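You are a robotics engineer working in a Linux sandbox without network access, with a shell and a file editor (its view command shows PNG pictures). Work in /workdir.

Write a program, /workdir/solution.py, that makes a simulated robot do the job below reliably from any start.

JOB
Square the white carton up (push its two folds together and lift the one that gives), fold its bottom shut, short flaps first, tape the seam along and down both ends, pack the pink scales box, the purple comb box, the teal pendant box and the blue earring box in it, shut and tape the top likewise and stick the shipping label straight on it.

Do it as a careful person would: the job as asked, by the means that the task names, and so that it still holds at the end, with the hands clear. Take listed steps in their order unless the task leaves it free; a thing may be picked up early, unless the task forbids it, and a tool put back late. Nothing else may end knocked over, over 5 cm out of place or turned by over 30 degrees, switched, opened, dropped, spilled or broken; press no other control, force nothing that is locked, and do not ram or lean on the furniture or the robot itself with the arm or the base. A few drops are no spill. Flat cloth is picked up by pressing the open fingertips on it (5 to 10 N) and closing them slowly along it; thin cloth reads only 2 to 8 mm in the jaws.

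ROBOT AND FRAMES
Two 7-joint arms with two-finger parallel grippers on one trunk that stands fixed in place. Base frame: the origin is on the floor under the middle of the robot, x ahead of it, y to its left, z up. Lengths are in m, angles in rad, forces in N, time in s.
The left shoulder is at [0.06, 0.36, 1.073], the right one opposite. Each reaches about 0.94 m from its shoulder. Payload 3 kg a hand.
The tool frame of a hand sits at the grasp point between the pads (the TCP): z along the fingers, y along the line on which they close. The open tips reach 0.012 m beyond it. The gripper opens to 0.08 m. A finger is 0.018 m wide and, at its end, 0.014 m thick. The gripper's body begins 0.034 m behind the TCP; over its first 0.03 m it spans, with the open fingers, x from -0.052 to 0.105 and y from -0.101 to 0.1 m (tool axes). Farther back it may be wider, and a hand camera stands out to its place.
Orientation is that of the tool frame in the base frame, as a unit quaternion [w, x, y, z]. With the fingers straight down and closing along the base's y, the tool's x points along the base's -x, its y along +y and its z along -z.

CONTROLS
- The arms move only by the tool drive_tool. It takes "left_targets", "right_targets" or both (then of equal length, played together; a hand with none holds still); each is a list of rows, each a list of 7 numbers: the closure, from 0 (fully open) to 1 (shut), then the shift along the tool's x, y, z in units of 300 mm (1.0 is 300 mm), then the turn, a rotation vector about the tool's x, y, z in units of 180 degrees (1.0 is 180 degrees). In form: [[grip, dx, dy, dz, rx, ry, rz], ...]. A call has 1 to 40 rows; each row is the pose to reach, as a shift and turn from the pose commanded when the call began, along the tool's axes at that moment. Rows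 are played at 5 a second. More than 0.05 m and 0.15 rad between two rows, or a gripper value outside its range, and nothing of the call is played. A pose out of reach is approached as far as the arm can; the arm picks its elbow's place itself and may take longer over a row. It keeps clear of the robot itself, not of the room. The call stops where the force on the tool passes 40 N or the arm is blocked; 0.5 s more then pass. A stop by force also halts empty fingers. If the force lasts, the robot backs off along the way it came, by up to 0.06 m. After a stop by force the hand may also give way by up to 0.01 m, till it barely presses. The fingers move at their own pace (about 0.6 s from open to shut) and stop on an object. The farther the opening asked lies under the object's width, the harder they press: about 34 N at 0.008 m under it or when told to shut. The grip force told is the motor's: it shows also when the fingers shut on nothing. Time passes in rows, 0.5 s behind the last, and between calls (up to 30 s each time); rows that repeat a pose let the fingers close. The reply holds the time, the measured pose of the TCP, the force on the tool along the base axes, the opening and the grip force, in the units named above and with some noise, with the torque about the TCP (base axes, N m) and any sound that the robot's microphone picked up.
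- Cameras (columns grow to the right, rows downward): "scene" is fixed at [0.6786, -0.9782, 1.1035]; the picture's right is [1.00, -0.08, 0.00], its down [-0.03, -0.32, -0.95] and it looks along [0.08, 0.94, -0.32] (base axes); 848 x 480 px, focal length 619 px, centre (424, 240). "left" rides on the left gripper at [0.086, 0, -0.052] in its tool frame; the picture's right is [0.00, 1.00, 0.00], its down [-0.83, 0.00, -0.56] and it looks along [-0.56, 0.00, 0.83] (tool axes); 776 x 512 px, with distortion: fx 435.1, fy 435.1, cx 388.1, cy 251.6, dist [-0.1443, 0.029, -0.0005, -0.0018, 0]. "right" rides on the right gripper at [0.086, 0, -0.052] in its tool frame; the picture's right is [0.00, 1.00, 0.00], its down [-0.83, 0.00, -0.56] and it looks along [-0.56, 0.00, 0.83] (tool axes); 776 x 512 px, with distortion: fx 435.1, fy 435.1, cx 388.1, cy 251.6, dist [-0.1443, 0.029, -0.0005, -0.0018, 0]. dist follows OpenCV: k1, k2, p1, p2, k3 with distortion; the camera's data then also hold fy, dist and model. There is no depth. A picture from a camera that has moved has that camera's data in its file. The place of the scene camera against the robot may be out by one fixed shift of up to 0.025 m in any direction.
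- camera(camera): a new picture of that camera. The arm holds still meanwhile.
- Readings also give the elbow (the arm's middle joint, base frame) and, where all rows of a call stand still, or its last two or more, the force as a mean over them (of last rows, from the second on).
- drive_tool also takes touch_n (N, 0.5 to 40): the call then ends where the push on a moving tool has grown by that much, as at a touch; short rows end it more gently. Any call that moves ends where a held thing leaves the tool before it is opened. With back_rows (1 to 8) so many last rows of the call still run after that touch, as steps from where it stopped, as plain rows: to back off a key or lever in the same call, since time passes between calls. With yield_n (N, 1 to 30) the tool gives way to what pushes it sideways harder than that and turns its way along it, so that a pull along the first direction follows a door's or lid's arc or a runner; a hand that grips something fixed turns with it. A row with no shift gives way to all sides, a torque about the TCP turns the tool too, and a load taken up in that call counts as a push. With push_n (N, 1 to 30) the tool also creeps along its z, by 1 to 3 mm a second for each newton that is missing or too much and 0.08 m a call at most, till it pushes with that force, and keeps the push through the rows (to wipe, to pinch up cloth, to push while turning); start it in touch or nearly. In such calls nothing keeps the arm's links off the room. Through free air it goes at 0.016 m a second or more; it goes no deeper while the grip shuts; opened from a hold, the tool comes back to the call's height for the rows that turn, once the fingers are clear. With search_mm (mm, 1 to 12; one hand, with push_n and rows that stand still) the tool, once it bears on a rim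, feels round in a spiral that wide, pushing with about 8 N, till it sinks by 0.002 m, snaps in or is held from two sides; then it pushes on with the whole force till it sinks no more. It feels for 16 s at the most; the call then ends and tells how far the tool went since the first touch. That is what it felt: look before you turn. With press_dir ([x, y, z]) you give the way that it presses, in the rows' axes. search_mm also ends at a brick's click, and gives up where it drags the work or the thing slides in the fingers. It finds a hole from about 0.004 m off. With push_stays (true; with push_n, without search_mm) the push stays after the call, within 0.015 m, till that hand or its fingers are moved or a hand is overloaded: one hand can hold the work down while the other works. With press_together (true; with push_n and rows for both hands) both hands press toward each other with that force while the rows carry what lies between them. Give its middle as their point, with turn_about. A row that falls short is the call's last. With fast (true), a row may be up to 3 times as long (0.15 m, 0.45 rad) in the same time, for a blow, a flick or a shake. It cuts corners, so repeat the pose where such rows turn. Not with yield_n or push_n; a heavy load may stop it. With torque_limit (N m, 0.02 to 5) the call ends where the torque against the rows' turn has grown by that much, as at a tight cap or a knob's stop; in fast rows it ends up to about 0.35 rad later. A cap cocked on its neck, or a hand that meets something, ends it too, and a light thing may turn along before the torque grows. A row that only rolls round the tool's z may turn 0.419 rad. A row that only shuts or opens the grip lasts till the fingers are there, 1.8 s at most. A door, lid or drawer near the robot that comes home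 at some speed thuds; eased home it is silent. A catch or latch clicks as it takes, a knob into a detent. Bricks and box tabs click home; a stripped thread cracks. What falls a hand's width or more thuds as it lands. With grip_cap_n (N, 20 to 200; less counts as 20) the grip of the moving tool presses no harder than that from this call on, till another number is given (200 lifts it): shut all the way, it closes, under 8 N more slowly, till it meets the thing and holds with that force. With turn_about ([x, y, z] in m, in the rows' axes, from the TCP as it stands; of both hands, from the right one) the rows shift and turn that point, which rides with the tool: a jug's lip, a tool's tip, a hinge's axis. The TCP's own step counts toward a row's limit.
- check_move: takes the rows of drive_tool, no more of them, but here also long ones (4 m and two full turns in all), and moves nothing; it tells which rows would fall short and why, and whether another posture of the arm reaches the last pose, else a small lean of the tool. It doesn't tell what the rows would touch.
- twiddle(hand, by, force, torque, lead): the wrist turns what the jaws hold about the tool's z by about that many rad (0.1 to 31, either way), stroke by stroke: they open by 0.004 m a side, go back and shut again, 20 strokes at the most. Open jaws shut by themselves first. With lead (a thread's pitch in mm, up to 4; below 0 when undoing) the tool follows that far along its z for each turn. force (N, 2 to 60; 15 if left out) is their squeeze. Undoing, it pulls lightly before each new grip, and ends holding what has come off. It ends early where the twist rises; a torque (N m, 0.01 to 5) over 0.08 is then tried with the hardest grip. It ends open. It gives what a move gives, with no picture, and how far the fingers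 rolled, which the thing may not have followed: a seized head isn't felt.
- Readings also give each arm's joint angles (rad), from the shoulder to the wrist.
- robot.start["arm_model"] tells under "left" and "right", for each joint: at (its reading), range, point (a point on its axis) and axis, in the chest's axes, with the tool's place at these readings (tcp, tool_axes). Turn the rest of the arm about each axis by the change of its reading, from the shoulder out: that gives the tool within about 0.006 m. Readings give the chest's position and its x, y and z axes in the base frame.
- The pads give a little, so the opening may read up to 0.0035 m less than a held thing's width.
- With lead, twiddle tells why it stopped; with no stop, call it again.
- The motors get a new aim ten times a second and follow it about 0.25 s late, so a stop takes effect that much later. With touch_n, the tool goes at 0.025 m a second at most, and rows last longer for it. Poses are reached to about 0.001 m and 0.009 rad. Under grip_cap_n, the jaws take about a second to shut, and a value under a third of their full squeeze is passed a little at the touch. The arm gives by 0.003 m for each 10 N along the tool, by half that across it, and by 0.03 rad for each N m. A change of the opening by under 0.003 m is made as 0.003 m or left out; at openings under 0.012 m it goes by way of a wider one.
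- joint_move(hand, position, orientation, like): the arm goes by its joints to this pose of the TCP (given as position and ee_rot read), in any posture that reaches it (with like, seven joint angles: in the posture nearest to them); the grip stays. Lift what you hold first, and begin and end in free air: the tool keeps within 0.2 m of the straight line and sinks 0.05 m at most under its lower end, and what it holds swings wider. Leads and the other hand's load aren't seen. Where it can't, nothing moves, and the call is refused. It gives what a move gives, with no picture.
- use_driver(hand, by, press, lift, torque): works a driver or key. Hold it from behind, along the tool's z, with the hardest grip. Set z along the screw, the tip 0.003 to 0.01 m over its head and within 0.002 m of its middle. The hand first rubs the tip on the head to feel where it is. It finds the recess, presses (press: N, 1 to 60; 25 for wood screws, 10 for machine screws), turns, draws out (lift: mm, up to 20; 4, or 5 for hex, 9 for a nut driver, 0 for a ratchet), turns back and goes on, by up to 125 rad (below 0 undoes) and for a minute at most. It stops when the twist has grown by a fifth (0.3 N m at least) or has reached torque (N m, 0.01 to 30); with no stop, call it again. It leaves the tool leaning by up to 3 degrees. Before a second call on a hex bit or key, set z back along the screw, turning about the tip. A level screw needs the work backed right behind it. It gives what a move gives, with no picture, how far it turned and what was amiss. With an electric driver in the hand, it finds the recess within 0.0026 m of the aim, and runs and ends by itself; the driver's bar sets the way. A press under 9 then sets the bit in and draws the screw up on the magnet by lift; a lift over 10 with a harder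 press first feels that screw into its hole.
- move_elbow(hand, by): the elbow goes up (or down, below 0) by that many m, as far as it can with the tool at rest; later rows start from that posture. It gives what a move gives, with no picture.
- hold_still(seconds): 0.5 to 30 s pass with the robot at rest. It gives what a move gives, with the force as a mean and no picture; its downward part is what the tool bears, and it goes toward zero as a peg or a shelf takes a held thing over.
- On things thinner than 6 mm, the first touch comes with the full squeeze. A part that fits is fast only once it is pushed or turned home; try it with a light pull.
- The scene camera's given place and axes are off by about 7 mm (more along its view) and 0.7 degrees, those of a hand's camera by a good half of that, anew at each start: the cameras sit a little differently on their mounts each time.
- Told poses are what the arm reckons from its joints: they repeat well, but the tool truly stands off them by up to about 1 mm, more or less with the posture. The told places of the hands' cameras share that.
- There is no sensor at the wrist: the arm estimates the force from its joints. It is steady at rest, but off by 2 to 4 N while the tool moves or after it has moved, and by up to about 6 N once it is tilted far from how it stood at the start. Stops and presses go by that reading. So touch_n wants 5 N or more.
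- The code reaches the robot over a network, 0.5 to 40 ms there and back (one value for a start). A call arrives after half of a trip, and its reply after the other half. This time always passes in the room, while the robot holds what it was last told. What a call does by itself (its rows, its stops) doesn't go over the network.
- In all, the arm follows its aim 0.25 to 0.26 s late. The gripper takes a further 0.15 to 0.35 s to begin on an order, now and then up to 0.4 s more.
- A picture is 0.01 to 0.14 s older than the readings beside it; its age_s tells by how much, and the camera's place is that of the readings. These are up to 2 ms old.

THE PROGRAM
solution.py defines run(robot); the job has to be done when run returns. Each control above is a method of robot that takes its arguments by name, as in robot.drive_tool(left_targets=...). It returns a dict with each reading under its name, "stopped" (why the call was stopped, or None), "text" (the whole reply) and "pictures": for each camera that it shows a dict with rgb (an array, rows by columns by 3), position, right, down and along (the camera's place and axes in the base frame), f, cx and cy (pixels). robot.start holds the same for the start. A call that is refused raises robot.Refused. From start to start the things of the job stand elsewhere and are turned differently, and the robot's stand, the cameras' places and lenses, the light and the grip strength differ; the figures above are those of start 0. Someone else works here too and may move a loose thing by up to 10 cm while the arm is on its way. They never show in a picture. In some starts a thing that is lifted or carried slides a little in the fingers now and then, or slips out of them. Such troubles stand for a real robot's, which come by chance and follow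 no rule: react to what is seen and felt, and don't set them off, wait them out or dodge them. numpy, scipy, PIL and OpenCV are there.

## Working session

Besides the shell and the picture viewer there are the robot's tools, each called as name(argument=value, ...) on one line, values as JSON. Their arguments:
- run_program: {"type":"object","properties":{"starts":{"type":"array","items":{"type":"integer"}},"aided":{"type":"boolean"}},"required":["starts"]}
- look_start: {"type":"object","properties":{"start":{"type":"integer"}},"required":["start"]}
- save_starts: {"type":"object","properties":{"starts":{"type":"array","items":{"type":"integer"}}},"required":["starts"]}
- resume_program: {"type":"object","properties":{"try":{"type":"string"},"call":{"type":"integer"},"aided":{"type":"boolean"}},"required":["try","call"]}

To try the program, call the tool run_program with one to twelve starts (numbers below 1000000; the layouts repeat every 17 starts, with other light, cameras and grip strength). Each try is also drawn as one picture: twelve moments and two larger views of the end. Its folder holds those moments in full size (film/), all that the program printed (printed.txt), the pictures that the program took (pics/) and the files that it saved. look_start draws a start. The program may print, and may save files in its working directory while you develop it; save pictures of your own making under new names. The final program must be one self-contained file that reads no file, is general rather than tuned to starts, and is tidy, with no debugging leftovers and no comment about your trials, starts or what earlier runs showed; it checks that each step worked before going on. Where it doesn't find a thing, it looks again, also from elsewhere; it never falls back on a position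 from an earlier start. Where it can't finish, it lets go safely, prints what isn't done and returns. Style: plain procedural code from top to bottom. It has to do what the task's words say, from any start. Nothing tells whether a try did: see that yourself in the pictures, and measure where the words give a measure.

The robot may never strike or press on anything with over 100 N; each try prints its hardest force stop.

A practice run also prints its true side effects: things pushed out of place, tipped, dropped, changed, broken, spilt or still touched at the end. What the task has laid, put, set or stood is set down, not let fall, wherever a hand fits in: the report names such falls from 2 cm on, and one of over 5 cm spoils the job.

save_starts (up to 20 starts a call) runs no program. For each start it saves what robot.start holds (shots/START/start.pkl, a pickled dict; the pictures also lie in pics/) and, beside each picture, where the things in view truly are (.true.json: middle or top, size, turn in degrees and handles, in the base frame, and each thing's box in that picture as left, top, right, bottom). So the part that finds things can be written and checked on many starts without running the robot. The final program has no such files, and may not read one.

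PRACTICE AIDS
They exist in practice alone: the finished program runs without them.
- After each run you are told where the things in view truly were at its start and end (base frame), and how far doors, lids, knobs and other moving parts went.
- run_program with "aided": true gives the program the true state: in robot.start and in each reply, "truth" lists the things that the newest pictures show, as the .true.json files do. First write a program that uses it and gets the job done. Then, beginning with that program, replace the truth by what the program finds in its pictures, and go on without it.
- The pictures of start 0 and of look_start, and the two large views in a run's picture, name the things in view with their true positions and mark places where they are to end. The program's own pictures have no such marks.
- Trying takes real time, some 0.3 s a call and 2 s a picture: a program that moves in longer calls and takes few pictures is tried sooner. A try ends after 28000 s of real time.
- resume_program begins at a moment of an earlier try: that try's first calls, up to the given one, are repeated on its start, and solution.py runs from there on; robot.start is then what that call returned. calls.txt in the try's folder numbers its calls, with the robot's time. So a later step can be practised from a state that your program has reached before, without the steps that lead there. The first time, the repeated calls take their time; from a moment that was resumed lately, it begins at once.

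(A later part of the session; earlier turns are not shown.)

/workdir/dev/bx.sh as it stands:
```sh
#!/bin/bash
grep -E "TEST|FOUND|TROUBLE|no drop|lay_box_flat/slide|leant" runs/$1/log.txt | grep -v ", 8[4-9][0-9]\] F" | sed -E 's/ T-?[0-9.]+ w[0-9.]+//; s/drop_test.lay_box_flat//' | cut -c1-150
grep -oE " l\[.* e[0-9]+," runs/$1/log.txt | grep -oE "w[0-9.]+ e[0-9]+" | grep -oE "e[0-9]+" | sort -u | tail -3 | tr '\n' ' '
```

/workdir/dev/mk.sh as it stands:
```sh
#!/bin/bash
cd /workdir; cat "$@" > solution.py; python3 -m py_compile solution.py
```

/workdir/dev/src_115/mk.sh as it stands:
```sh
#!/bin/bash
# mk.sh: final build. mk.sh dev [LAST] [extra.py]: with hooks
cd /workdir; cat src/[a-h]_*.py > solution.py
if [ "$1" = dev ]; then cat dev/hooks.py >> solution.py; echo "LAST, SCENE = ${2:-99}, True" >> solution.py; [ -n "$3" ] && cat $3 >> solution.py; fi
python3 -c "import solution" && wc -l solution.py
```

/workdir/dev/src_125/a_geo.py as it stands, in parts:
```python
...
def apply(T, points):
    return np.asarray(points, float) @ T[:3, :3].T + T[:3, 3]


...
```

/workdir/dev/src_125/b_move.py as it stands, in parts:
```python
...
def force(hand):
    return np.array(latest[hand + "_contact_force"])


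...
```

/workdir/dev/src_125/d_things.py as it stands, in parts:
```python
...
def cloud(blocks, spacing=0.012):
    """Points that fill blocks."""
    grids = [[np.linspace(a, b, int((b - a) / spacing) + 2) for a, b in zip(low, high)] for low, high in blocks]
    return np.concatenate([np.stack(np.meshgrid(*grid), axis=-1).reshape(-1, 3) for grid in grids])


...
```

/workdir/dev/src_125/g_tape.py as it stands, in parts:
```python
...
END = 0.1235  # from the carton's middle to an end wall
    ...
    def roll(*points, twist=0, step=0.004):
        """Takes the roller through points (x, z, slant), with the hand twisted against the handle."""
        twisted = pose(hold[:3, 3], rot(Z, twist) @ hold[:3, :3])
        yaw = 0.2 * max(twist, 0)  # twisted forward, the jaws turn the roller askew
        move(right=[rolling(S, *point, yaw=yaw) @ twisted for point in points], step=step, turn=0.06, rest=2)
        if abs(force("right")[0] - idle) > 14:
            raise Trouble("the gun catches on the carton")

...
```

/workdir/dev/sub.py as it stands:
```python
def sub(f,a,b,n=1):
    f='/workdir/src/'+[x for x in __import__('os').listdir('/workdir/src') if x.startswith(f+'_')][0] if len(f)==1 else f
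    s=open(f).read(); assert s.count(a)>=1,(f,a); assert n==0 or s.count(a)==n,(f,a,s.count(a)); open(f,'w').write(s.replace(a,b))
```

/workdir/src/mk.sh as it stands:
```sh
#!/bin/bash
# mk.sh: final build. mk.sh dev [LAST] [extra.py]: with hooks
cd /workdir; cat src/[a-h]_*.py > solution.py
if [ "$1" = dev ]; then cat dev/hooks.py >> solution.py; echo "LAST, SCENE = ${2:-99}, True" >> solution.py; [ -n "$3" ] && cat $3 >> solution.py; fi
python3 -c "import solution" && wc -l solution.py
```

```bash
cd /workdir && PYTHONPATH=dev python3 - <<'EOF'
from sub import sub
sub('g','''        for z in np.arange(z, -0.004, -0.002):
            roll((x, z, slant))
            if force("right")[2] - free > 4.5:
                return z
''','''        felt = [free, free]
        for z in np.arange(z, -0.004, -0.002):
            roll((x, z, slant))
            if force("right")[2] - np.median(felt) > 4.5:  # the reading drifts as the arm moves
                return z
            felt.append(force("right")[2])
''')
sub('g','''    seam = apply(S, cloud([([-0.11, -0.006, 0], [0.11, 0.006, 0])]))
    laps = [apply(S, cloud([([end * END, -0.006, -0.04], [end * END, 0.006, -0.01])])) for end in (-1, 1)]
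''','''    seam = apply(S, cloud([([-0.114, -0.006, 0], [0.114, 0.006, 0])], 0.003))
    laps = [apply(S, cloud([([end * END, -0.006, -0.04], [end * END, 0.006, -0.012])], 0.003)) for end in (-1, 1)]
''')
sub('g','''    return all(np.mean(part > 0.3) > 0.7 for part in tape)''','''    return all(np.mean(part > 0.3) > share for part, share in zip(tape, (0.96, 0.85, 0.85)))''')
EOF
cat src/d_things.py src/f_carton.py
```

```text
# ---------------------------------------------------------------- the things on the table

TABLE = 0.74  # height of the table top
BOXES = {"pink": (0.1, 0.055, 0.032), "purple": (0.11, 0.05, 0.024), "teal": (0.07, 0.05, 0.028),
         "blue": (0.055, 0.05, 0.03)}

# The carton's lowest and highest corner at each stage, from the middle of its walls.
SHAPES = {"flat": ([-0.136, -0.207, -0.007], [0.136, 0.207, 0.003]),
          "lying": ([-0.136, -0.0888, -0.1235], [0.136, 0.0888, 0.1235]),
          "standing": ([-0.1235, -0.0888, -0.136], [0.1235, 0.0888, 0.136]),
          "bottom up": ([-0.1235, -0.0888, -0.136], [0.1235, 0.0888, 0.0535]),
          "on end": ([-0.136, -0.0888, -0.1235], [0.0535, 0.0888, 0.1235]),
          "open": ([-0.1235, -0.0888, -0.052], [0.1235, 0.0888, 0.136]),
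          "shut": ([-0.1235, -0.0888, -0.052], [0.1235, 0.0888, 0.0535])}

# What each thing looks like, and the room it takes as blocks (lowest and highest corner), in its own frame.
models = {name: [block(name, size)] for name, size in BOXES.items()}
models["gun"] = [drum("teal", 0.0345, 0.0092, 0.0365, 0.0259, 0.026),
                 block("teal", (0.121, 0.019, 0.032), (-0.092, -0.017, 0), 0.006)]
models["label"] = [block("paper", (0.114, 0.076, 0.0002), spacing=0.004),
                   block("black", (0.118, 0.12, 0.075), (0.03, 0, -0.0375), 0.016)]
solids = {name: [(-np.array(size) / 2, np.array(size) / 2)] for name, size in BOXES.items()}
solids["gun"] = [([-0.153, -0.028, -0.029], [-0.03, -0.005, 0.017]), ([-0.035, -0.045, -0.029], [0.09, 0.03, 0.029]),
                 ([-0.002, 0.03, -0.029], [0.074, 0.063, 0.029]), ([0.09, -0.063, -0.029], [0.154, 0.03, 0.029])]
solids["label"] = [([-0.03, -0.06, -0.075], [0.09, 0.06, 0.002]), ([-0.057, -0.04, -0.004], [-0.03, 0.04, 0.002])]

LOOKOUT = {"left": 0.98, "right": 1.08}  # heights to search from; any higher, the left elbow swings out to the wall

things = {}  # the poses of the things that are on the table
cameras = {}


def look(hand):
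    ask("camera", camera=hand)
    return make_view(latest["pictures"][hand], width(hand), cameras[hand])


def see(name, views, radius=0.13):
    """Looks for a thing around its last place. Notes its pose and returns True if it is there."""
    last = things[name]
    spread, step = {"gun": (180, 0.008), "label": (60, 0.008), "carton": (45, 0.012)}.get(name, (90, 0.008))
    best = search(views, models[name], last[:3, 3], radius, yaw_of(last) + np.arange(-spread, spread, 9), step)
    unmoved = refine(views, models[name], last, step / 2)
    found, fit = unmoved if unmoved[1] > max(0.45, best[1] - 0.1) else best
    if fit > 0.45:
        things[name] = found
    return fit > 0.45


def locate(name, hand, height=0.98):
    """Finds a thing from above its last place, else from places along the table."""
    x, y = things[name][:2, 3]
    above = (min(x - 0.02 - 0.8 * (height - 0.98), 0.74), y, height, 0.13)
    for x, y, z, radius in [above] + [(0.57, min(y + dy, 0.3), LOOKOUT[hand], 0.45) for dy in (0, 0.18, -0.18)]:
        spot = pose([x, y, z], axes())
        if reachable(hand, spot):
            travel(height, **{hand: spot})
            view = look(hand)
            if see(name, [view], radius):
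                return view
    raise Trouble(f"the {name} {'box ' * (name in BOXES)}is not to be seen")


def find_fallen(title, hand, places, middle, ways):
    """Looks from some places for a thing that may lie in several ways, each a pose and a model. Returns its pose."""
    views, fits = [], []
    for x, y in places:
        travel(LOOKOUT[hand], **{hand: pose([x, y, LOOKOUT[hand]], axes())})
        views.append(look(hand))
    for A, parts in ways:
        model = [(colour, apply(A, points), a @ A[:3, :3].T, b @ A[:3, :3].T) for colour, points, a, b in parts]
        T, fit = search(views, model, np.array(middle), 0.3, np.arange(-180, 180, 9), 0.008)
        fits.append((T @ A, fit))
    T, fit = best_of(fits)
    if fit < 0.4:
        raise Trouble(f"the {title} is not to be seen")
    return T


def shape_carton(stage, T):
    """Notes the carton's stage and place. Flaps are narrower than their walls; those on top are left out."""
    low, high = np.array(SHAPES[stage])
    colour, points, first, second = block("white", high - low, (low + high) / 2)
    along, up, top = {"flat": (1, 0, 1), "lying": (2, 0, 0.11), "on end": (2, 0, 0.11)}.get(stage, (0, 2, 0.048))
    points[abs(points[:, up]) > 0.054, along] *= 1 - 0.004 / high[along]
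    if stage == "flat":  # it gapes a little toward its right fold
        points[:, 2] -= 0.02 * points[:, 1] * (points[:, 2] > -0.006)
    keep = points[:, 2] < top
    models["carton"] = [(colour, points[keep], first[keep], second[keep])]
    solids["carton"] = [(low, high)]
    things["carton"] = at_height(T, TABLE - low[2])


def locate_carton(slopes=(0,)):
    """Both hands stand off at the erect carton's sides and look at it. slopes: how its long walls may lean."""
    colour, points, *normals = models["carton"][0]
    shapes = [[(colour, points + slope * (points[:, 2:] - points[:, 2].min()) * Y, *normals)] for slope in slopes]
    for height, lean, radius in ((0.93, 85, 0.12), (1.05, 68, 0.25)):
        x, y = things["carton"][:2, 3]
        spots = {hand: pose([x, min(y + side * 0.28, 0.17), height], axes(side * 90, lean))
                 for hand, side in SIDE.items()}
        tuck_elbow(spots["left"])
        travel(0, **spots)
        views = [look(hand) for hand in HANDS]
        rough, _ = search(views, models["carton"], things["carton"][:3, 3], radius, np.arange(-45, 45, 9), 0.012)
        (left, left_fit), (right, right_fit) = (best_of(refine([view], shape, rough, 0.01) for shape in shapes)
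                                                for view in views)
        if min(left_fit, right_fit) > 0.4 and close(left, right, 0.035, 8):
            things["carton"] = between(left, right, 0.5)
            return things["carton"]
    raise Trouble("the carton does not have the shape it should")


def survey():
    """Calibrates the hand cameras and finds everything on the table."""
    pictures = {hand: [latest["pictures"][hand]] for hand in HANDS}
    for x, left, right in ((0.55, 0.3, -0.5), (0.62, 0.12, -0.26)):
        move(pose([x, left, 1.08], axes()), pose([x, right, 1.08], axes()), rest=1)
        for hand in HANDS:
            ask("camera", camera=hand)
            pictures[hand].append(latest["pictures"][hand])
    views = {}
    for hand in HANDS:
        cameras[hand] = calibrate(pictures[hand], width(hand))
        views[hand] = [make_view(picture, width(hand), cameras[hand]) for picture in pictures[hand][1:]]
    shape_carton("flat", placed(0.7, -0.2, 0))
    things["gun"] = placed(0.75, -0.5, TABLE + 0.029)
    things["label"] = placed(0.8, 0.15, TABLE + 0.075)
    things.update({name: placed(0.72, 0.2, TABLE + size[2] / 2) for name, size in BOXES.items()})
    for name in things:
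        hand = "right" if name in ("carton", "gun") else "left"
        if not see(name, views[hand], 0.3):
            locate(name, hand, 1.05)


# ---------------------------------------------------------------- keeping clear

def cloud(blocks, spacing=0.012):
    """Points that fill blocks."""
    grids = [[np.linspace(a, b, int((b - a) / spacing) + 2) for a, b in zip(low, high)] for low, high in blocks]
    return np.concatenate([np.stack(np.meshgrid(*grid), axis=-1).reshape(-1, 3) for grid in grids])


BODY = np.concatenate([cloud([([-0.025, -0.102, -0.11], [0.025, 0.102, -0.036]),
                              ([-0.052, -0.02, -0.098], [-0.025, 0.02, -0.058]),
                              ([0.025, -0.015, -0.072], [0.108, 0.015, -0.034])]),
                       cloud([([-0.045, -0.045, -0.22], [0.045, 0.045, -0.11])], 0.025)])
FINGER = cloud([([-0.009, 0, -0.015], [0.009, 0.014, 0.012]), ([-0.01, 0, -0.036], [0.01, 0.026, -0.018])])


def hand_points(T, opening):
    finger = FINGER + opening / 2 * Y
    return apply(T, np.concatenate([BODY, finger, finger * [1, -1, 1]]))


def obstacles(*names):
    return [(things[name], low, high) for name in names for low, high in solids[name]]


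def others(name):
    """All that stands on the table but one thing, and the board at the table's far side."""
    return obstacles(*(other for other in things if other != name)) + [(np.eye(4), [0.96, -0.45, 0], [2, 0.1, 2])]


def gap(points, blocks):
    """The least distance of points from blocks; below 0 where they reach into one."""
    least = np.inf
    for T, low, high in blocks:
        local = (points - T[:3, 3]) @ T[:3, :3]
        outside = np.maximum(low - local, local - high)
        least = min(least, (norm(np.maximum(outside, 0), axis=1) + np.minimum(outside.max(1), 0)).min())
    return least


# ---------------------------------------------------------------- squaring and turning the carton

def at_folds(F, left, right, leans=(8, -12), depths=(0.008, 0.008)):
    """Both hands' poses with the fingers' inner edges, so far from their tips, at points (y, z) over the table."""
    return [at_height(F, TABLE) @ tips([0, *point], axes(side * 90, lean), (0.009, 0, 0.012 - depth))
            for side, point, lean, depth in zip((1, -1), (left, right), leans, depths)]


def squeeze():
    return (force("left")[1] - force("right")[1]) / 2


def locate_flat():
    y = things["carton"][1, 3]
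    travel(1, **{hand: pose([0.6, y + side * 0.19, 1], axes()) for hand, side in SIDE.items()})
    if not see("carton", [look(hand) for hand in HANDS]):
        park("left")
        locate("carton", "right", 1.08)


def lay_out():
    """Slides the flat carton, and any box in its way, so that there is room at both folds and at the work place."""
    fixed, outline = obstacles("gun", "label"), cloud(solids["carton"], 0.02)

    def worth(F):
        hands = np.concatenate([hand_points(T, 0.05) for T in at_folds(F, (0.216, 0.01), (-0.216, 0.01))])
        points = np.concatenate([hands, apply(F, outline)])
        crowding = sum(max(F[1, 3] + 0.3 - things[name][1, 3], 0) for name in BOXES)
        detour = 0.01 * abs(F[1, 3] - WORK[1, 3]) + 0.0005 * abs(yaw_of(F))
        return min(gap(points, fixed), 0.015) - 0.02 * crowding - detour

    for _ in range(4):
        F = things["carton"]
        places = [placed(WORK[0, 3], y, F[2, 3], yaw) for y in np.arange(-0.33, -0.1, 0.005) for yaw in (0, -5, 5)]
        goal = max(places, key=worth)
        clear_boxes([(goal, [-0.145, -0.21, -1], [0.145, 0.212, 0.01]), (goal, [-0.05, 0, -1], [0.05, 0.245, 0.01]),
                     (WORK, [-0.14, -0.1, 0], [0.24, 0.105, 0.93])])
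        if close(F, goal, 0.008, 3):
            return
        grip(0.004, 0.004)
        pair = [tips(apply(F, [-0.02, side * 0.155, 0.011]), rot(Y, -12) @ axes(side * 58)) for side in (1, -1)]
        travel(0.92, left=raised(pair[0], 0.07), right=raised(pair[1], 0.07))
        for hand, T in zip(HANDS, pair):
            move(**{hand: raised(T, 0.008)}, step=0.006, touch_n=8)
            move(**{hand: raised(aims[hand], -0.02)}, step=0.002, touch_n=5)
        pair = [raised(aims[hand], -0.003) for hand in HANDS]
        move_both([pair] + [[between(F, goal, share) @ inv(F) @ T for T in pair] for share in np.linspace(0.1, 1, 10)],
                  step=0.006, turn=0.04, rest=1)
        things["carton"] = goal
        locate_flat()
    raise Trouble("the flat carton could not be laid out")


# While the carton opens, its bottom corner stays on the table and both folds rise. Each line gives:
# the slope of the long and of the short wall, the hands' leans, how far along its wall each hand is,
# how deep below the fingertips each bears, how far the corner has slid, and the slack at each hand.
OPENING = np.array([[0, 0, 8, -12, 0.24, 0.17, 0.008, 0.008, 0, 0],
                    [0, 20, 8, -12, 0.24, 0.17, 0.008, 0.008, 0, 0],
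                    [0, 33, 12, -8, 0.24, 0.17, 0.008, 0.008, 0, 0.001],
                    [15, 40, 25, 8, 0.24, 0.17, 0.008, 0.008, 0.015, 0.003],
                    [26, 54, 38, 15, 0.24, 0.17, 0.008, 0.008, 0.05, 0.002],
                    [34, 66, 52, 25, 0.24, 0.17, 0.008, 0.008, 0.09, 0.003],
                    [45, 72, 65, 40, 0.235, 0.17, 0.004, 0.004, 0.13, 0.004],
                    [57, 75, 75, 58, 0.225, 0.165, 0, 0, 0.13, 0.004],
                    [68, 45, 78, 58, 0.225, 0.165, 0, 0, 0.13, 0.004],
                    [70, 20, 78, 52, 0.225, 0.165, 0, 0, 0.13, 0.004]])


def heading(degrees):
    return np.array([np.cos(np.radians(degrees)), np.sin(np.radians(degrees))])


def open_tube(F, half):
    """Opens the carton at F past square and leaves it lying. The fingers press both folds, half from its middle.

    Returns False if it stays flat.
    """
    def pair(long, short, left_lean, right_lean, left, right, left_depth, right_depth, slid, slack):
        corner = np.array([half - 0.24 + slid, 0.009])
        return at_folds(F, corner + left * heading(long) + [slack, 0],
                        corner + (right + 2 * half - 0.41) * heading(180 - short) - [slack, 0],
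                        (left_lean, right_lean), (left_depth, right_depth))

    def follow(lines):
        move_both([pair(*line) for a, b in zip(lines, lines[1:]) for line in np.linspace(a, b, 13)[1:]], rest=2)

    def upright(slope, slack):
        left = np.array([half - 0.106, 0.009]) + 0.225 * heading(slope)
        return at_folds(F, left, left + (0.1775 + slack) * heading(slope + 90), (85, 85), (0, 0))

    before = squeeze()
    follow(OPENING[:3])
    if squeeze() > before + 6:
        follow(OPENING[2::-1])
        move(*at_folds(F, (0.215, 0.012), (-0.215, 0.012)), step=0.004)
        return False
    follow(OPENING[2:8])
    inward, before = 0.0015 * unit(aims["right"][:3, 3] - aims["left"][:3, 3]), squeeze()
    for _ in range(8):
        move(pose(inward) @ aims["left"], pose(-inward) @ aims["right"], rest=2)
        if squeeze() > before + 6:
            break
    ask("hold_still", seconds=4)  # the creases take a set
    follow(OPENING[7:])
    move(right=pose(-0.03 * Y) @ aims["right"], step=0.005)
    move(right=upright(90, 0.03)[1])
    move(left=[upright(slope, 0)[0] for slope in np.linspace(70, 90, 11)], rest=2)
    move(right=upright(90, -0.001)[1], step=0.005, rest=2)
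    move(*(pose(0.03 * side * Y) @ aims[hand] for hand, side in SIDE.items()), step=0.005, rest=2)
    shape_carton("lying", F @ pose([0, half - 0.1945, 0]))
    return True


def press_folds():
    """Brings the fingers against both folds of the flat carton. Returns its pose and half their distance."""
    for _ in range(4):
        lay_out()
        F = things["carton"]
        grip(0.05, 0.05)
        left, right = at_folds(F, (0.215, 0.07), (-0.215, 0.07))
        tuck_elbow(left)
        travel(0.95, left=left, right=right)
        see("carton", [look(hand) for hand in HANDS])
        if close(F, things["carton"], 0.012, 4):
            if not (move(*at_folds(F, (0.215, 0.025), (-0.215, 0.025)), step=0.015, touch_n=8)
                    or move(*at_folds(F, (0.215, 0.01), (-0.215, 0.01)), step=0.004, rest=2, touch_n=8)):
                for half in np.arange(0.209, 0.194, -0.002):
                    move(*at_folds(F, (half, 0.01), (-half, 0.01)), rest=2)
                    if squeeze() > 7:
                        return F, half
        locate_flat()
    raise Trouble("the fingers do not meet the carton's folds")


def square_up():
    if not any(open_tube(*press_folds()) for _ in range(4)):
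        raise Trouble("neither fold gives")
    locate_carton(np.linspace(-0.24, 0.24, 7))  # lying on a short wall, it sags to either side
    carry_carton("standing", WORK, 90, (0.05, 0), 90, 0.07)


def carry_carton(stage, goal, pitch, hold, lean, opening):
    """Presses the long walls between both hands and moves the carton to goal, just over the table, pitching it forward.

    stage is what it then is; hold (x, z) and lean say where and how the fingers then bear on it.
    """
    K, corners = things["carton"], cloud([SHAPES[stage]], 1)

    def pair(share, half, lift):
        T = between(K, goal, share) @ pose([0, 0, 0], rot(Y, pitch * (share - 1)))
        T = raised(T, TABLE + lift - apply(T, corners)[:, 2].min())
        return [T @ tips([hold[0], side * half, hold[1]], axes(side * 90, lean), (0.009 * (lean < 90), 0, 0.012))
                for side in (1, -1)]

    grip(opening, opening)
    move_both([pair(0, 0.16, 0.05), pair(0, 0.15, 0)])
    move(*pair(0, 0.096, 0), step=0.008, rest=2)
    before = squeeze()
    for half in np.arange(0.087, 0.0785, -0.001):
        move(*pair(0, half, 0.003), step=0.002, rest=2)
        if squeeze() > before + 7:
            break
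    else:
        raise Trouble("the fingers do not meet the carton's walls")
    move_both([pair(share, half, 0.013 if pitch else 0.005) for share in np.linspace(0, 1, 25)], step=0.012, rest=2)
    move(*pair(1, half, 0.002), step=0.003, rest=1)
    move(*pair(1, 0.11, 0.002), step=0.005, rest=1)
    move(*pair(1, 0.15, 0.05))
    shape_carton(stage, goal)


def true_up(stage):
    """Finds the carton and, where need be, moves it back to the work place. Returns its pose."""
    for _ in range(4):
        K = locate_carton()
        if close(at_height(K, 0), WORK, 0.008, 2.5):
            return K
        carry_carton(stage, WORK, 0, (np.clip(WORK[0, 3] + 0.015 - K[0, 3], -0.07, 0), 0.044), 77, 0.07)
    raise Trouble("the carton does not stay in its place")


def turn_over():
    shape_carton("bottom up", things["carton"])
    locate_carton()
    carry_carton("on end", pose(0.055 * X) @ WORK, 90, (0.02, 0.015), 90, 0.03)
    locate_carton()
    carry_carton("open", WORK, 90, (0.022, 0.044), 77, 0.07)


# ---------------------------------------------------------------- folding

def fold_short_flaps(C):
    """Bends both end flaps far in, so that they stay flat, each with one finger. C lies between the creases."""
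    def pair(inward, z, lean, pitch):
        return [C @ tips([end * (0.1218 - inward), 0, z], rot(Y, -pitch * (end > 0)) @ axes(-90 * end, lean),
                         (0, -0.054, 0.012)) for end in (-1, 1)]

    grip(0.08, 0.08)
    move(C @ pose([-0.18, 0.15, 0.15], axes(90, 30)), C @ pose([0.12, -0.16, 0.15], axes(-90, 30)))
    move(*pair(-0.015, 0.115, 20, 25))
    move(*pair(-0.015, 0.072, 20, 22), step=0.01)
    move_both([pair(0.005, 0.072, 20, 20), pair(0.02, 0.069, 20, 18), pair(0.032, 0.062, 20, 16),
               pair(0.042, 0.045, 20, 14), pair(0.042, 0.02, 18, 10)], step=0.005, rest=1)
    blocked = move_both([pair(0.04, 0, 16, 5), pair(0.038, -0.036, 15, 0), pair(0.028, -0.037, 15, 0)],
                        step=0.003, touch_n=25)
    ask("hold_still", seconds=3)  # the creases take a set
    move_both([pair(0.038, -0.025, 15, 0), pair(0.04, 0.02, 16, 5), pair(0.042, 0.1, 20, 12)], step=0.008)
    move(C @ pose([-0.15, 0.14, 0.13], axes(90, 40)), C @ pose([0.1, -0.14, 0.13], axes(-90, 40)))
    return not blocked


def fold_long_flaps(C):
    """Bends both long flaps down flat and lets them spring back half way. False if they jam."""
    def pair(angle, off):
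        radius, lean = 0.065 - angle * 0.0001, 65 - 0.1 * max(angle - 45, 0)
        y, z = [0.0868, 0.001] + radius * heading(90 + angle) + (0.0108 + off) * heading(angle)
        return [C @ tips([-0.025 * side, side * y, z], axes(side * 90, lean), (0, 0, 0.005)) for side in (1, -1)]

    grip(0.05, 0.05)
    move_both([pair(0, 0.03), pair(0, 0.008)], rest=1)
    reached = 0
    for angle in (45, 90):
        if move_both([pair(a, 0) for a in np.linspace(reached, angle, 12)], rest=3, touch_n=20):
            break
        reached = angle
    move_both([pair(a, 0.003) for a in np.linspace(reached, 0, 12)])
    return reached == 90


def spread_long_flaps(C):
    """Bends both long flaps back upright, so that the hands fit between them again."""
    grip(0.02, 0.02)
    for y, z, step in ((0.13, 0.15, 0.04), (0.045, 0.12, 0.04), (0.045, 0.068, 0.01), (0.09, 0.068, 0.005),
                       (0.075, 0.15, 0.01)):
        move(*(C @ tips([-0.03 * side, side * y, z], axes(side * 90, 35)) for side in (1, -1)), step=step, rest=2)


def fold_flaps(stage):
    for attempt in range(3):
        if attempt:
            spread_long_flaps(raised(true_up(stage), 0.0505))
        C = raised(true_up(stage), 0.0505)
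        if fold_short_flaps(C) and fold_long_flaps(C):
            return
    raise Trouble("the flaps do not fold down")
```

```bash
cd /workdir && sed -n '/^FROM = /,$p' runs/122_*/solution.py > dev/x_box2.py; diff dev/x_box.py dev/x_box2.py | cut -c1-250; dev/bx.sh $(basename runs/122_*) | head -70
```

```text
1d0
< 
28c27
<             move(left=overhead("left", aims["left"], 1.05)); change_posture("left", overhead("left", T, 1.05), ELBOW_IN); travel(CARRY, left=T); grip(left=0.08); move(left=aims["left"] @ pose(-0.05 * Z), step=0.01)
---
>             travel(CARRY, left=T); grip(left=0.08); move(left=aims["left"] @ pose(-0.05 * Z), step=0.01)
34c33
< PLAN = [("pink", "side"), ("teal", "end"), ("teal", "side"), ("purple", "side"), ("blue", "end"), ("purple", "end"), ("pink", "end"), ("blue", "side"), ("teal", "side near"), ("pink", "side near"), ("blue", "end near"), ("purple", "side near")]
---
> PLAN = [("pink", "side"), ("teal", "end"), ("purple", "side near"), ("pink", "on"), ("teal", "side near"), ("purple", "end"), ("blue", "on"), ("blue", "side near"), ("pink", "end near"), ("blue", "end"), ("purple", "on"), ("purple", "side")]
#### TEST pink side
FOUND pink box [0.662 0.057 0.774] tilt 22 xz -0.37 ([0.664, 0.057, 0.772], -103.0, 19)
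254 t551 lay_box_flat/slide:229 l[668, 86, 815] F[-1, 2, 0] e24,126 TOUCH
255 t553 lay_box_flat/slide:232 l[661, 54, 814] F[-1, 1, -2] e23,125
FOUND pink box [0.661 0.053 0.774] tilt 22 xz -0.37 ([0.664, 0.053, 0.771], -102.0, 18)
267 t588 lay_box_flat/slide:229 l[663, 84, 815] F[0, -1, 1] e24,124 TOUCH
268 t590 lay_box_flat/slide:232 l[640, 60, 814] F[1, 0, -3] e23,125
FOUND pink box [0.656 0.049 0.774] tilt 22 xz -0.37 ([0.659, 0.049, 0.77], -101.0, 17)
280 t625 lay_box_flat/slide:229 l[655, 80, 813] F[-1, -1, -2] e24,124 TOUCH
281 t627 lay_box_flat/slide:232 l[636, 56, 812] F[0, 1, 0] e23,125
FOUND pink box [0.654 0.046 0.756] tilt 0 xz 0.00 ([0.656, 0.046, 0.756], -100.0, 0)
#### TEST teal end
FOUND teal box [0.631 0.136 0.765] tilt 90 xz 0.00 ([0.633, 0.136, 0.765], -161.0, 90)
311 t704 lay_box_flat/slide:229 l[633, 140, 805] F[-2, 1, 1] e23,128 TOUCH
312 t706 lay_box_flat/slide:232 l[643, 201, 804] F[-1, 1, 0] e26,128
FOUND teal box [0.648 0.173 0.765] tilt 90 xz 0.00 ([0.65, 0.172, 0.765], -158.0, 90)
325 t736 lay_box_flat/slide:229 l[647, 176, 804] F[1, 1, -1] e24,129 TOUCH
326 t739 lay_box_flat/slide:232 l[624, 235, 802] F[0, 1, -1] e27,130
FOUND teal box [0.634 0.209 0.754] tilt 0 xz 0.00 ([0.636, 0.209, 0.754], -158.0, 180)
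#### TEST purple side near
FOUND purple box [ 0.756 -0.028  0.752] tilt 0 xz 0.00 ([0.758, -0.027, 0.752], -4.0, 0)
#### TEST pink on
no drop pose
FOUND pink box [0.654 0.085 0.756] tilt 0 xz 0.00 ([0.655, 0.085, 0.756], -123.0, 0)
#### TEST teal side near
FOUND teal box [ 0.667 -0.006  0.765] tilt 90 xz 0.00 ([0.669, -0.006, 0.765], 79.0, 90)
419 t988 lay_box_flat/slide:229 l[667, -2, 805] F[-3, 3, 4] e18,124 TOUCH
420 t991 lay_box_flat/slide:232 l[645, 56, 804] F[0, -1, 4] e21,127
FOUND teal box [0.65  0.044 0.765] tilt 90 xz 0.00 ([0.651, 0.044, 0.765], 62.0, 90)
433 t1022 lay_box_flat/slide:229 l[655, 46, 805] F[2, -2, -2] e23,121 TOUCH
434 t1024 lay_box_flat/slide:232 l[704, 80, 804] F[0, 0, 3] e24,117
FOUND teal box [0.7   0.078 0.765] tilt 90 xz 0.00 ([0.702, 0.078, 0.765], 62.0, 90)
447 t1054 lay_box_flat/slide:229 l[711, 77, 805] F[0, 1, 0] e15,122 TOUCH
448 t1056 lay_box_flat/slide:232 l[773, 81, 805] F[-2, -1, 1] e16,119
FOUND teal box [0.744 0.089 0.765] tilt 90 xz 0.00 ([0.746, 0.089, 0.765], 61.0, 90)
459 t1080 lay_box_flat/slide:229 l[754, 84, 805] F[0, 0, 0] e20,121 TOUCH
460 t1083 lay_box_flat/slide:232 l[808, 54, 803] F[0, 1, -2] e19,116
FOUND teal box [0.743 0.089 0.765] tilt 90 xz 0.00 ([0.746, 0.089, 0.765], 61.0, 90)
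472 t1111 lay_box_flat/slide:229 l[752, 84, 804] F[0, 0, -1] e20,121 TOUCH
473 t1114 lay_box_flat/slide:232 l[806, 54, 803] F[0, 1, -2] e20,116
FOUND teal box [0.744 0.09  0.765] tilt 90 xz 0.00 ([0.746, 0.09, 0.765], 61.0, 90)
487 t1141 lay_box_flat/slide:229 l[753, 86, 805] F[0, 2, -2] e20,122 TOUCH
488 t1144 lay_box_flat/slide:232 l[807, 53, 803] F[0, 0, -3] e19,116
#### TEST purple end
TROUBLE there is no room to take the purple box
PRINT TROUBLE purple end there is no room to take the purple box
#### TEST blue on
no drop pose
FOUND blue box [0.838 0.205 0.755] tilt 0 xz 0.00 ([0.84, 0.206, 0.755], -24.0, 0)
#### TEST blue side near
FOUND blue box [ 0.691 -0.019  0.763] tilt 22 xz 0.00 ([0.688, -0.016, 0.771], -138.0, 30)
572 t1349 lay_box_flat/slide:229 l[698, -27, 807] F[1, 1, -1] e14,118 TOUCH
573 t1351 lay_box_flat/slide:232 l[678, 1, 806] F[0, 0, 0] e14,120
FOUND blue box [0.665 0.006 0.763] tilt 22 xz 0.00 ([0.668, 0.006, 0.765], -138.0, 29)
584 t1377 lay_box_flat/slide:229 l[673, -6, 805] F[1, -1, -2] e12,120 TOUCH
585 t1379 lay_box_flat/slide:232 l[651, 20, 804] F[2, 1, -2] e13,122
FOUND blue box [0.669 0.002 0.755] tilt 0 xz 0.00 ([0.671, 0.003, 0.755], -135.0, 0)
#### TEST pink end near
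no drop pose
FOUND pink box [0.639 0.186 0.756] tilt 0 xz 0.00 ([0.64, 0.186, 0.756], -127.0, 0)
#### TEST blue end
FOUND blue box [0.676 0.113 0.768] tilt 90 xz -1.00 ([0.678, 0.113, 0.767], -4.0, 90)
641 t1542 lay_box_flat/slide:229 l[669, 107, 810] F[0, -1, 0] e23,122 TOUCH
642 t1545 lay_box_flat/slide:232 l[616, 70, 808] F[-1, 2, -1] e22,125
FOUND blue box [0.641 0.106 0.755] tilt 0 xz 0.00 None
#### TEST purple on
TROUBLE there is no room to take the purple box
PRINT TROUBLE purple on there is no room to take the purple box
#### TEST purple side
TROUBLE there is no room to take the purple box
```

```bash
cd /workdir && sed -i 's/^PLAN = .*/PLAN = [("teal", "end"), ("blue", "end"), ("teal", "side near"), ("blue", "side"), ("teal", "side"), ("blue", "end near"), ("pink", "side"), ("teal", "end near")]/' dev/x_box2.py && src/mk.sh dev 6 dev/x_box2.py
```

```text
1661 solution.py
```

resume_program(try="102_start69", call=207, aided=true)

```text
start 69: the program crashed; ended at 1092 s after 264 calls; force stops 0; side effects: parcel front top is still touched; pink scales box was let fall 3 cm into its place; teal pendant box was let fall 5 cm into its place; blue earring box was let fall 4 cm into its place; picture: runs/128_start69/film.png
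truly, at the start (base frame, m): white carton middle [0.72, -0.195, 0.742], turned -86.0 degrees; pink scales box middle [0.758, 0.228, 0.756], turned -58.0 degrees; white carton inside top [0.676, -0.198, 0.828], turned -86.0 degrees; purple comb box middle [0.76, 0.058, 0.752], turned -134.0 degrees; teal pendant box middle [0.657, 0.129, 0.754], turned 80.0 degrees; blue earring box middle [0.901, 0.206, 0.755], turned -23.0 degrees; shipping label middle [0.899, 0.033, 0.815], turned -85.0 degrees; white carton back bottom flap middle [0.638, -0.371, 0.752], turned to 0.0 degrees (shut 90.0, open 0.0); white carton front bottom flap middle [0.627, -0.201, 0.742], turned to 0.0 degrees (shut 90.0, open 0.0); white carton right bottom flap middle [0.645, -0.406, 0.745], turned to -0.0 degrees (shut 90.0, open 0.0); white carton left bottom flap middle [0.628, -0.166, 0.749], turned to 0.0 degrees (shut 90.0, open 0.0); white carton back wall middle [0.732, -0.364, 0.752], turned to 178.0 degrees (shut 90.0, open 0.0); white carton right wall middle [0.734, -0.4, 0.745], turned to 2.0 degrees (shut 90.0, open 0.0); white carton left wall middle [0.718, -0.16, 0.749], turned to 2.0 degrees (shut 90.0, open 0.0); white carton back top flap middle [0.826, -0.358, 0.752], turned to 0.0 degrees (shut 90.0, open 0.0); white carton right top flap middle [0.824, -0.393, 0.745], turned to -0.0 degrees (shut 90.0, open 0.0)
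truly, at the end (base frame, m): 
truly, parts that move: white carton back bottom flap turns from 90 (shut) to 0 (open) degrees: 0 at the start, 0 to 90.3 on the way, 90.2 at the end; white carton front bottom flap turns from 90 (shut) to 0 (open) degrees: 0 at the start, 0 to 90.3 on the way, 90.2 at the end; white carton right bottom flap turns from 90 (shut) to 0 (open) degrees: -0 at the start, -0 to 154.1 on the way, 90 at the end; white carton left bottom flap turns from 90 (shut) to 0 (open) degrees: 0 at the start, 0 to 162.5 on the way, 90.6 at the end; white carton back wall turns from 90 (shut) to 0 (open) degrees: 178 at the start, 45 to 178 on the way, 88.1 at the end; white carton right wall turns from 90 (shut) to 0 (open) degrees: 2 at the start, 2 to 135 on the way, 91.9 at the end; white carton left wall turns from 90 (shut) to 0 (open) degrees: 2 at the start, 2 to 135 on the way, 91.9 at the end; white carton back top flap turns from 90 (shut) to 0 (open) degrees: 0 at the start, 0 to 1.4 on the way, 0.5 at the end
ng outside); the commanded pose is now the measured one.
The teal box did not slide all the way, because the arm stopped: stopped in row 5 (left hand): the arm was blocked (forearm on something outside); the commanded pose is now the measured one.
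The teal box did not slide all the way, because the arm stopped: stopped in row 5 (left hand): the arm was blocked (forearm on something outside); the commanded pose is now the measured one.
The teal box did not slide all the way, because the arm stopped: stopped in row 4 (left hand): the arm was blocked (forearm on something outside); the commanded pose is now the measured one.
TROUBLE teal side the teal box could not be grasped
TROUBLE teal end near the arm stopped: stopped in row 4 (left hand): the arm was blocked (forearm on something outside); the commanded pose is now the measured one
Traceback (most recent call last):
  File "solution.py", line 1640, in drop_test
    pick_box(name)
    ~~~~~~~~^^^^^^
  File "solution.py", line 754, in pick_box
    drag_box(*(next_drag(name, beside, False) if box_gap(name, beside) < 0 else next_drag(name, [], True)))
    ~~~~~~~~^^^^^^^^^^^^^^^^^^^^^^^^^^^^^^^^^^^^^^^^^^^^^^^^^^^^^^^^^^^^^^^^^^^^^^^^^^^^^^^^^^^^^^^^^^^^^^^
  File "solution.py", line 688, in drag_box
    move(left=raised(path[0], 0.01), step=0.01, touch_n=6)
    ~~~~^^^^^^^^^^^^^^^^^^^^^^^^^^^^^^^^^^^^^^^^^^^^^^^^^^
  File "solution.py", line 163, in move
    return drive({hand: path + path[-1:] * rest for hand, path in paths.items()}, **options)
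  File "solution.py", line 149, in drive
    raise Trouble(f"the arm stopped: {stop or 'a pose is out of reach'}")
<run_path>.Trouble: the arm stopped: stopped in row 4 (left hand): the arm was blocked (forearm on something outside); the commanded pose is now the measured one

During handling of the above exception, another exception occurred:

Traceback (most recent call last):
  File "solution.py", line 1616, in run
    step()
    ~~~~^^
  File "solution.py", line 1658, in drop_test
    log("TROUBLE", e); print("TROUBLE", name, kind, e); grip(left=0.08); snap("left", "trouble"); assert "blocked" not in str(e)
                                                                                                         ^^^^^^^^^^^^^^^^^^^^^^^
AssertionError
```

```bash
cd /workdir && src/mk.sh; dev/bx.sh 128_start69 | head -60; echo; grep -n "blocked" runs/128_start69/log.txt | cut -c1-130 | head -20
```

```text
1528 solution.py
#### TEST teal end
FOUND teal box [0.705 0.159 0.754] tilt 0 xz 0.00 ([0.707, 0.159, 0.754], -156.0, 0)
#### TEST blue end
FOUND blue box [0.637 0.116 0.755] tilt 0 xz 0.00 ([0.639, 0.115, 0.755], -159.0, 180)
#### TEST teal side near
FOUND teal box [ 0.71  -0.011  0.766] tilt 22 xz -0.37 ([0.711, -0.008, 0.768], 82.0, 21)
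#### TEST blue side
FOUND blue box [0.696 0.096 0.755] tilt 0 xz 0.00 None
#### TEST teal side
336 t748 pick_box/drag_box:688 l[736, 8, 801] F[0, 1, -2] e8,110 the left forearm leant on something, up to 17 N
337 t750 drag_box/slide:229 l[739, 4, 802] F[0, -1, -2] e8,110 the left forearm leant on something, up to 46 N hardest press of base, trunk or arm so 
346 t768 pick_box/drag_box:688 l[723, 10, 801] F[0, -2, -2] e8,111 the left forearm leant on something, up to 19 N hardest press of base, trunk or arm
347 t770 drag_box/slide:229 l[726, 7, 802] F[-1, 1, -3] e8,111 the left forearm leant on something, up to 45 N hardest press of base, trunk or arm so 
355 t787 pick_box/drag_box:688 l[736, 7, 801] F[0, 0, -2] e9,111 the left forearm leant on something, up to 21 N hardest press of base, trunk or arm s
356 t789 drag_box/slide:229 l[737, 5, 813] F[0, 1, 0] e9,111 the left forearm leant on something, up to 47 N hardest press of base, trunk or arm so fa
363 t805 pick_box/drag_box:688 l[724, 8, 801] F[2, 0, -2] e8,112 the left forearm leant on something, up to 21 N hardest press of base, trunk or arm s
364 t806 drag_box/slide:229 l[726, 6, 802] F[1, 1, -2] e8,112 the left forearm leant on something, up to 44 N hardest press of base, trunk or arm so f
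372 t824 pick_box/drag_box:688 l[736, 8, 802] F[0, 0, -3] e9,111 the left forearm leant on something, up to 24 N hardest press of base, trunk or arm s
373 t825 drag_box/slide:229 l[738, 5, 802] F[0, 0, -3] e9,111 the left forearm leant on something, up to 44 N hardest press of base, trunk or arm so f
381 t842 pick_box/drag_box:688 l[735, 6, 801] F[-1, 0, 0] e9,111 the left forearm leant on something, up to 20 N hardest press of base, trunk or arm s
382 t844 drag_box/slide:229 l[738, 4, 802] F[-1, 1, -2] e9,112 the left forearm leant on something, up to 46 N hardest press of base, trunk or arm so 
390 t861 pick_box/drag_box:688 l[736, 7, 801] F[1, 1, -2] e9,112 the left forearm leant on something, up to 21 N hardest press of base, trunk or arm s
391 t863 drag_box/slide:229 l[738, 2, 813] F[0, 1, -3] e9,112 the left forearm leant on something, up to 47 N hardest press of base, trunk or arm so f
398 t880 pick_box/drag_box:688 l[724, 8, 802] F[0, 0, -2] e9,113 the left forearm leant on something, up to 25 N hardest press of base, trunk or arm s
399 t881 drag_box/slide:229 l[725, 5, 802] F[1, 1, 0] e9,113 the left forearm leant on something, up to 44 N hardest press of base, trunk or arm so fa
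TROUBLE the teal box could not be grasped
PRINT TROUBLE teal side the teal box could not be grasped
#### TEST blue end near
no drop pose
FOUND blue box [0.696 0.096 0.755] tilt 0 xz 0.00 ([0.697, 0.096, 0.755], 26.0, 180)
#### TEST pink side
FOUND pink box [0.637 0.067 0.774] tilt 22 xz -0.37 ([0.64, 0.066, 0.773], 44.0, 19)
444 t1021 lay_box_flat/slide:229 l[664, 88, 818] F[0, 0, -1] e19,124 hardest press of base, trunk or arm so far: 46 N stops so far: 8 TOUCH
445 t1023 lay_box_flat/slide:232 l[654, 53, 813] F[1, 2, -1] e18,124 hardest press of base, trunk or arm so far: 46 N stops so far: 8
FOUND pink box [0.632 0.055 0.774] tilt 22 xz -0.37 ([0.634, 0.054, 0.771], 39.0, 18)
454 t1053 lay_box_flat/slide:229 l[663, 74, 814] F[0, 2, -1] e18,125 hardest press of base, trunk or arm so far: 46 N stops so far: 8 TOUCH
455 t1054 lay_box_flat/slide:232 l[670, 39, 809] F[0, 2, -2] e17,124 hardest press of base, trunk or arm so far: 46 N stops so far: 8
FOUND pink box [0.637 0.046 0.756] tilt 0 xz 0.00 None
#### TEST teal end near
469 t1090 pick_box/drag_box:688 l[726, 4, 807] F[0, 2, -1] e14,118 the left forearm leant on something, up to 42 N hardest press of base, trunk or arm
TROUBLE the arm stopped: stopped in row 4 (left hand): the arm was blocked (forearm on something outside); the commanded pose is now the measured one
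PRINT TROUBLE teal end near the arm stopped: stopped in row 4 (left hand): the arm was blocked (forearm on something outside); the commanded pose is n
470 t1092 drop_test/grip:173 l[727, 5, 807] F[1, 0, -1] e14,118 the left forearm leant on something, up to 7 N hardest press of base, trunk or arm so 
e7 e8 e9 
221:337 t750 drag_box/slide:229 l[739, 4, 802] F[0, -1, -2] T-0.09 w20.0 e8,110 the left forearm leant on something, up to 46 N ha
222:PRINT The teal box did not slide all the way, because the arm stopped: stopped in row 5 (left hand): the arm was blocked (fore
234:347 t770 drag_box/slide:229 l[726, 7, 802] F[-1, 1, -3] T-0.27 w20.0 e8,111 the left forearm leant on something, up to 45 N ha
235:PRINT The teal box did not slide all the way, because the arm stopped: stopped in row 5 (left hand): the arm was blocked (fore
246:356 t789 drag_box/slide:229 l[737, 5, 813] F[0, 1, 0] T-0.17 w20.0 e9,111 the left forearm leant on something, up to 47 N hard
247:PRINT The teal box did not slide all the way, because the arm stopped: stopped in row 4 (left hand): the arm was blocked (fore
257:364 t806 drag_box/slide:229 l[726, 6, 802] F[1, 1, -2] T0.05 w20.0 e8,112 the left forearm leant on something, up to 44 N hard
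258:PRINT The teal box did not slide all the way, because the arm stopped: stopped in row 4 (left hand): the arm was blocked (fore
269:373 t825 drag_box/slide:229 l[738, 5, 802] F[0, 0, -3] T-0.20 w20.0 e9,111 the left forearm leant on something, up to 44 N har
270:PRINT The teal box did not slide all the way, because the arm stopped: stopped in row 4 (left hand): the arm was blocked (fore
281:382 t844 drag_box/slide:229 l[738, 4, 802] F[-1, 1, -2] T-0.28 w20.0 e9,112 the left forearm leant on something, up to 46 N ha
282:PRINT The teal box did not slide all the way, because the arm stopped: stopped in row 5 (left hand): the arm was blocked (fore
293:391 t863 drag_box/slide:229 l[738, 2, 813] F[0, 1, -3] T-0.14 w20.0 e9,112 the left forearm leant on something, up to 47 N har
294:PRINT The teal box did not slide all the way, because the arm stopped: stopped in row 5 (left hand): the arm was blocked (fore
304:399 t881 drag_box/slide:229 l[725, 5, 802] F[1, 1, 0] T0.01 w20.0 e9,113 the left forearm leant on something, up to 44 N harde
305:PRINT The teal box did not slide all the way, because the arm stopped: stopped in row 4 (left hand): the arm was blocked (fore
424:469 t1090 pick_box/drag_box:688 l[726, 4, 807] F[0, 2, -1] T-0.05 w20.0 e14,118 the left forearm leant on something, up to 42 
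425:TROUBLE the arm stopped: stopped in row 4 (left hand): the arm was blocked (forearm on something outside); the commanded pose 
426:PRINT TROUBLE teal end near the arm stopped: stopped in row 4 (left hand): the arm was blocked (forearm on something outside);
```

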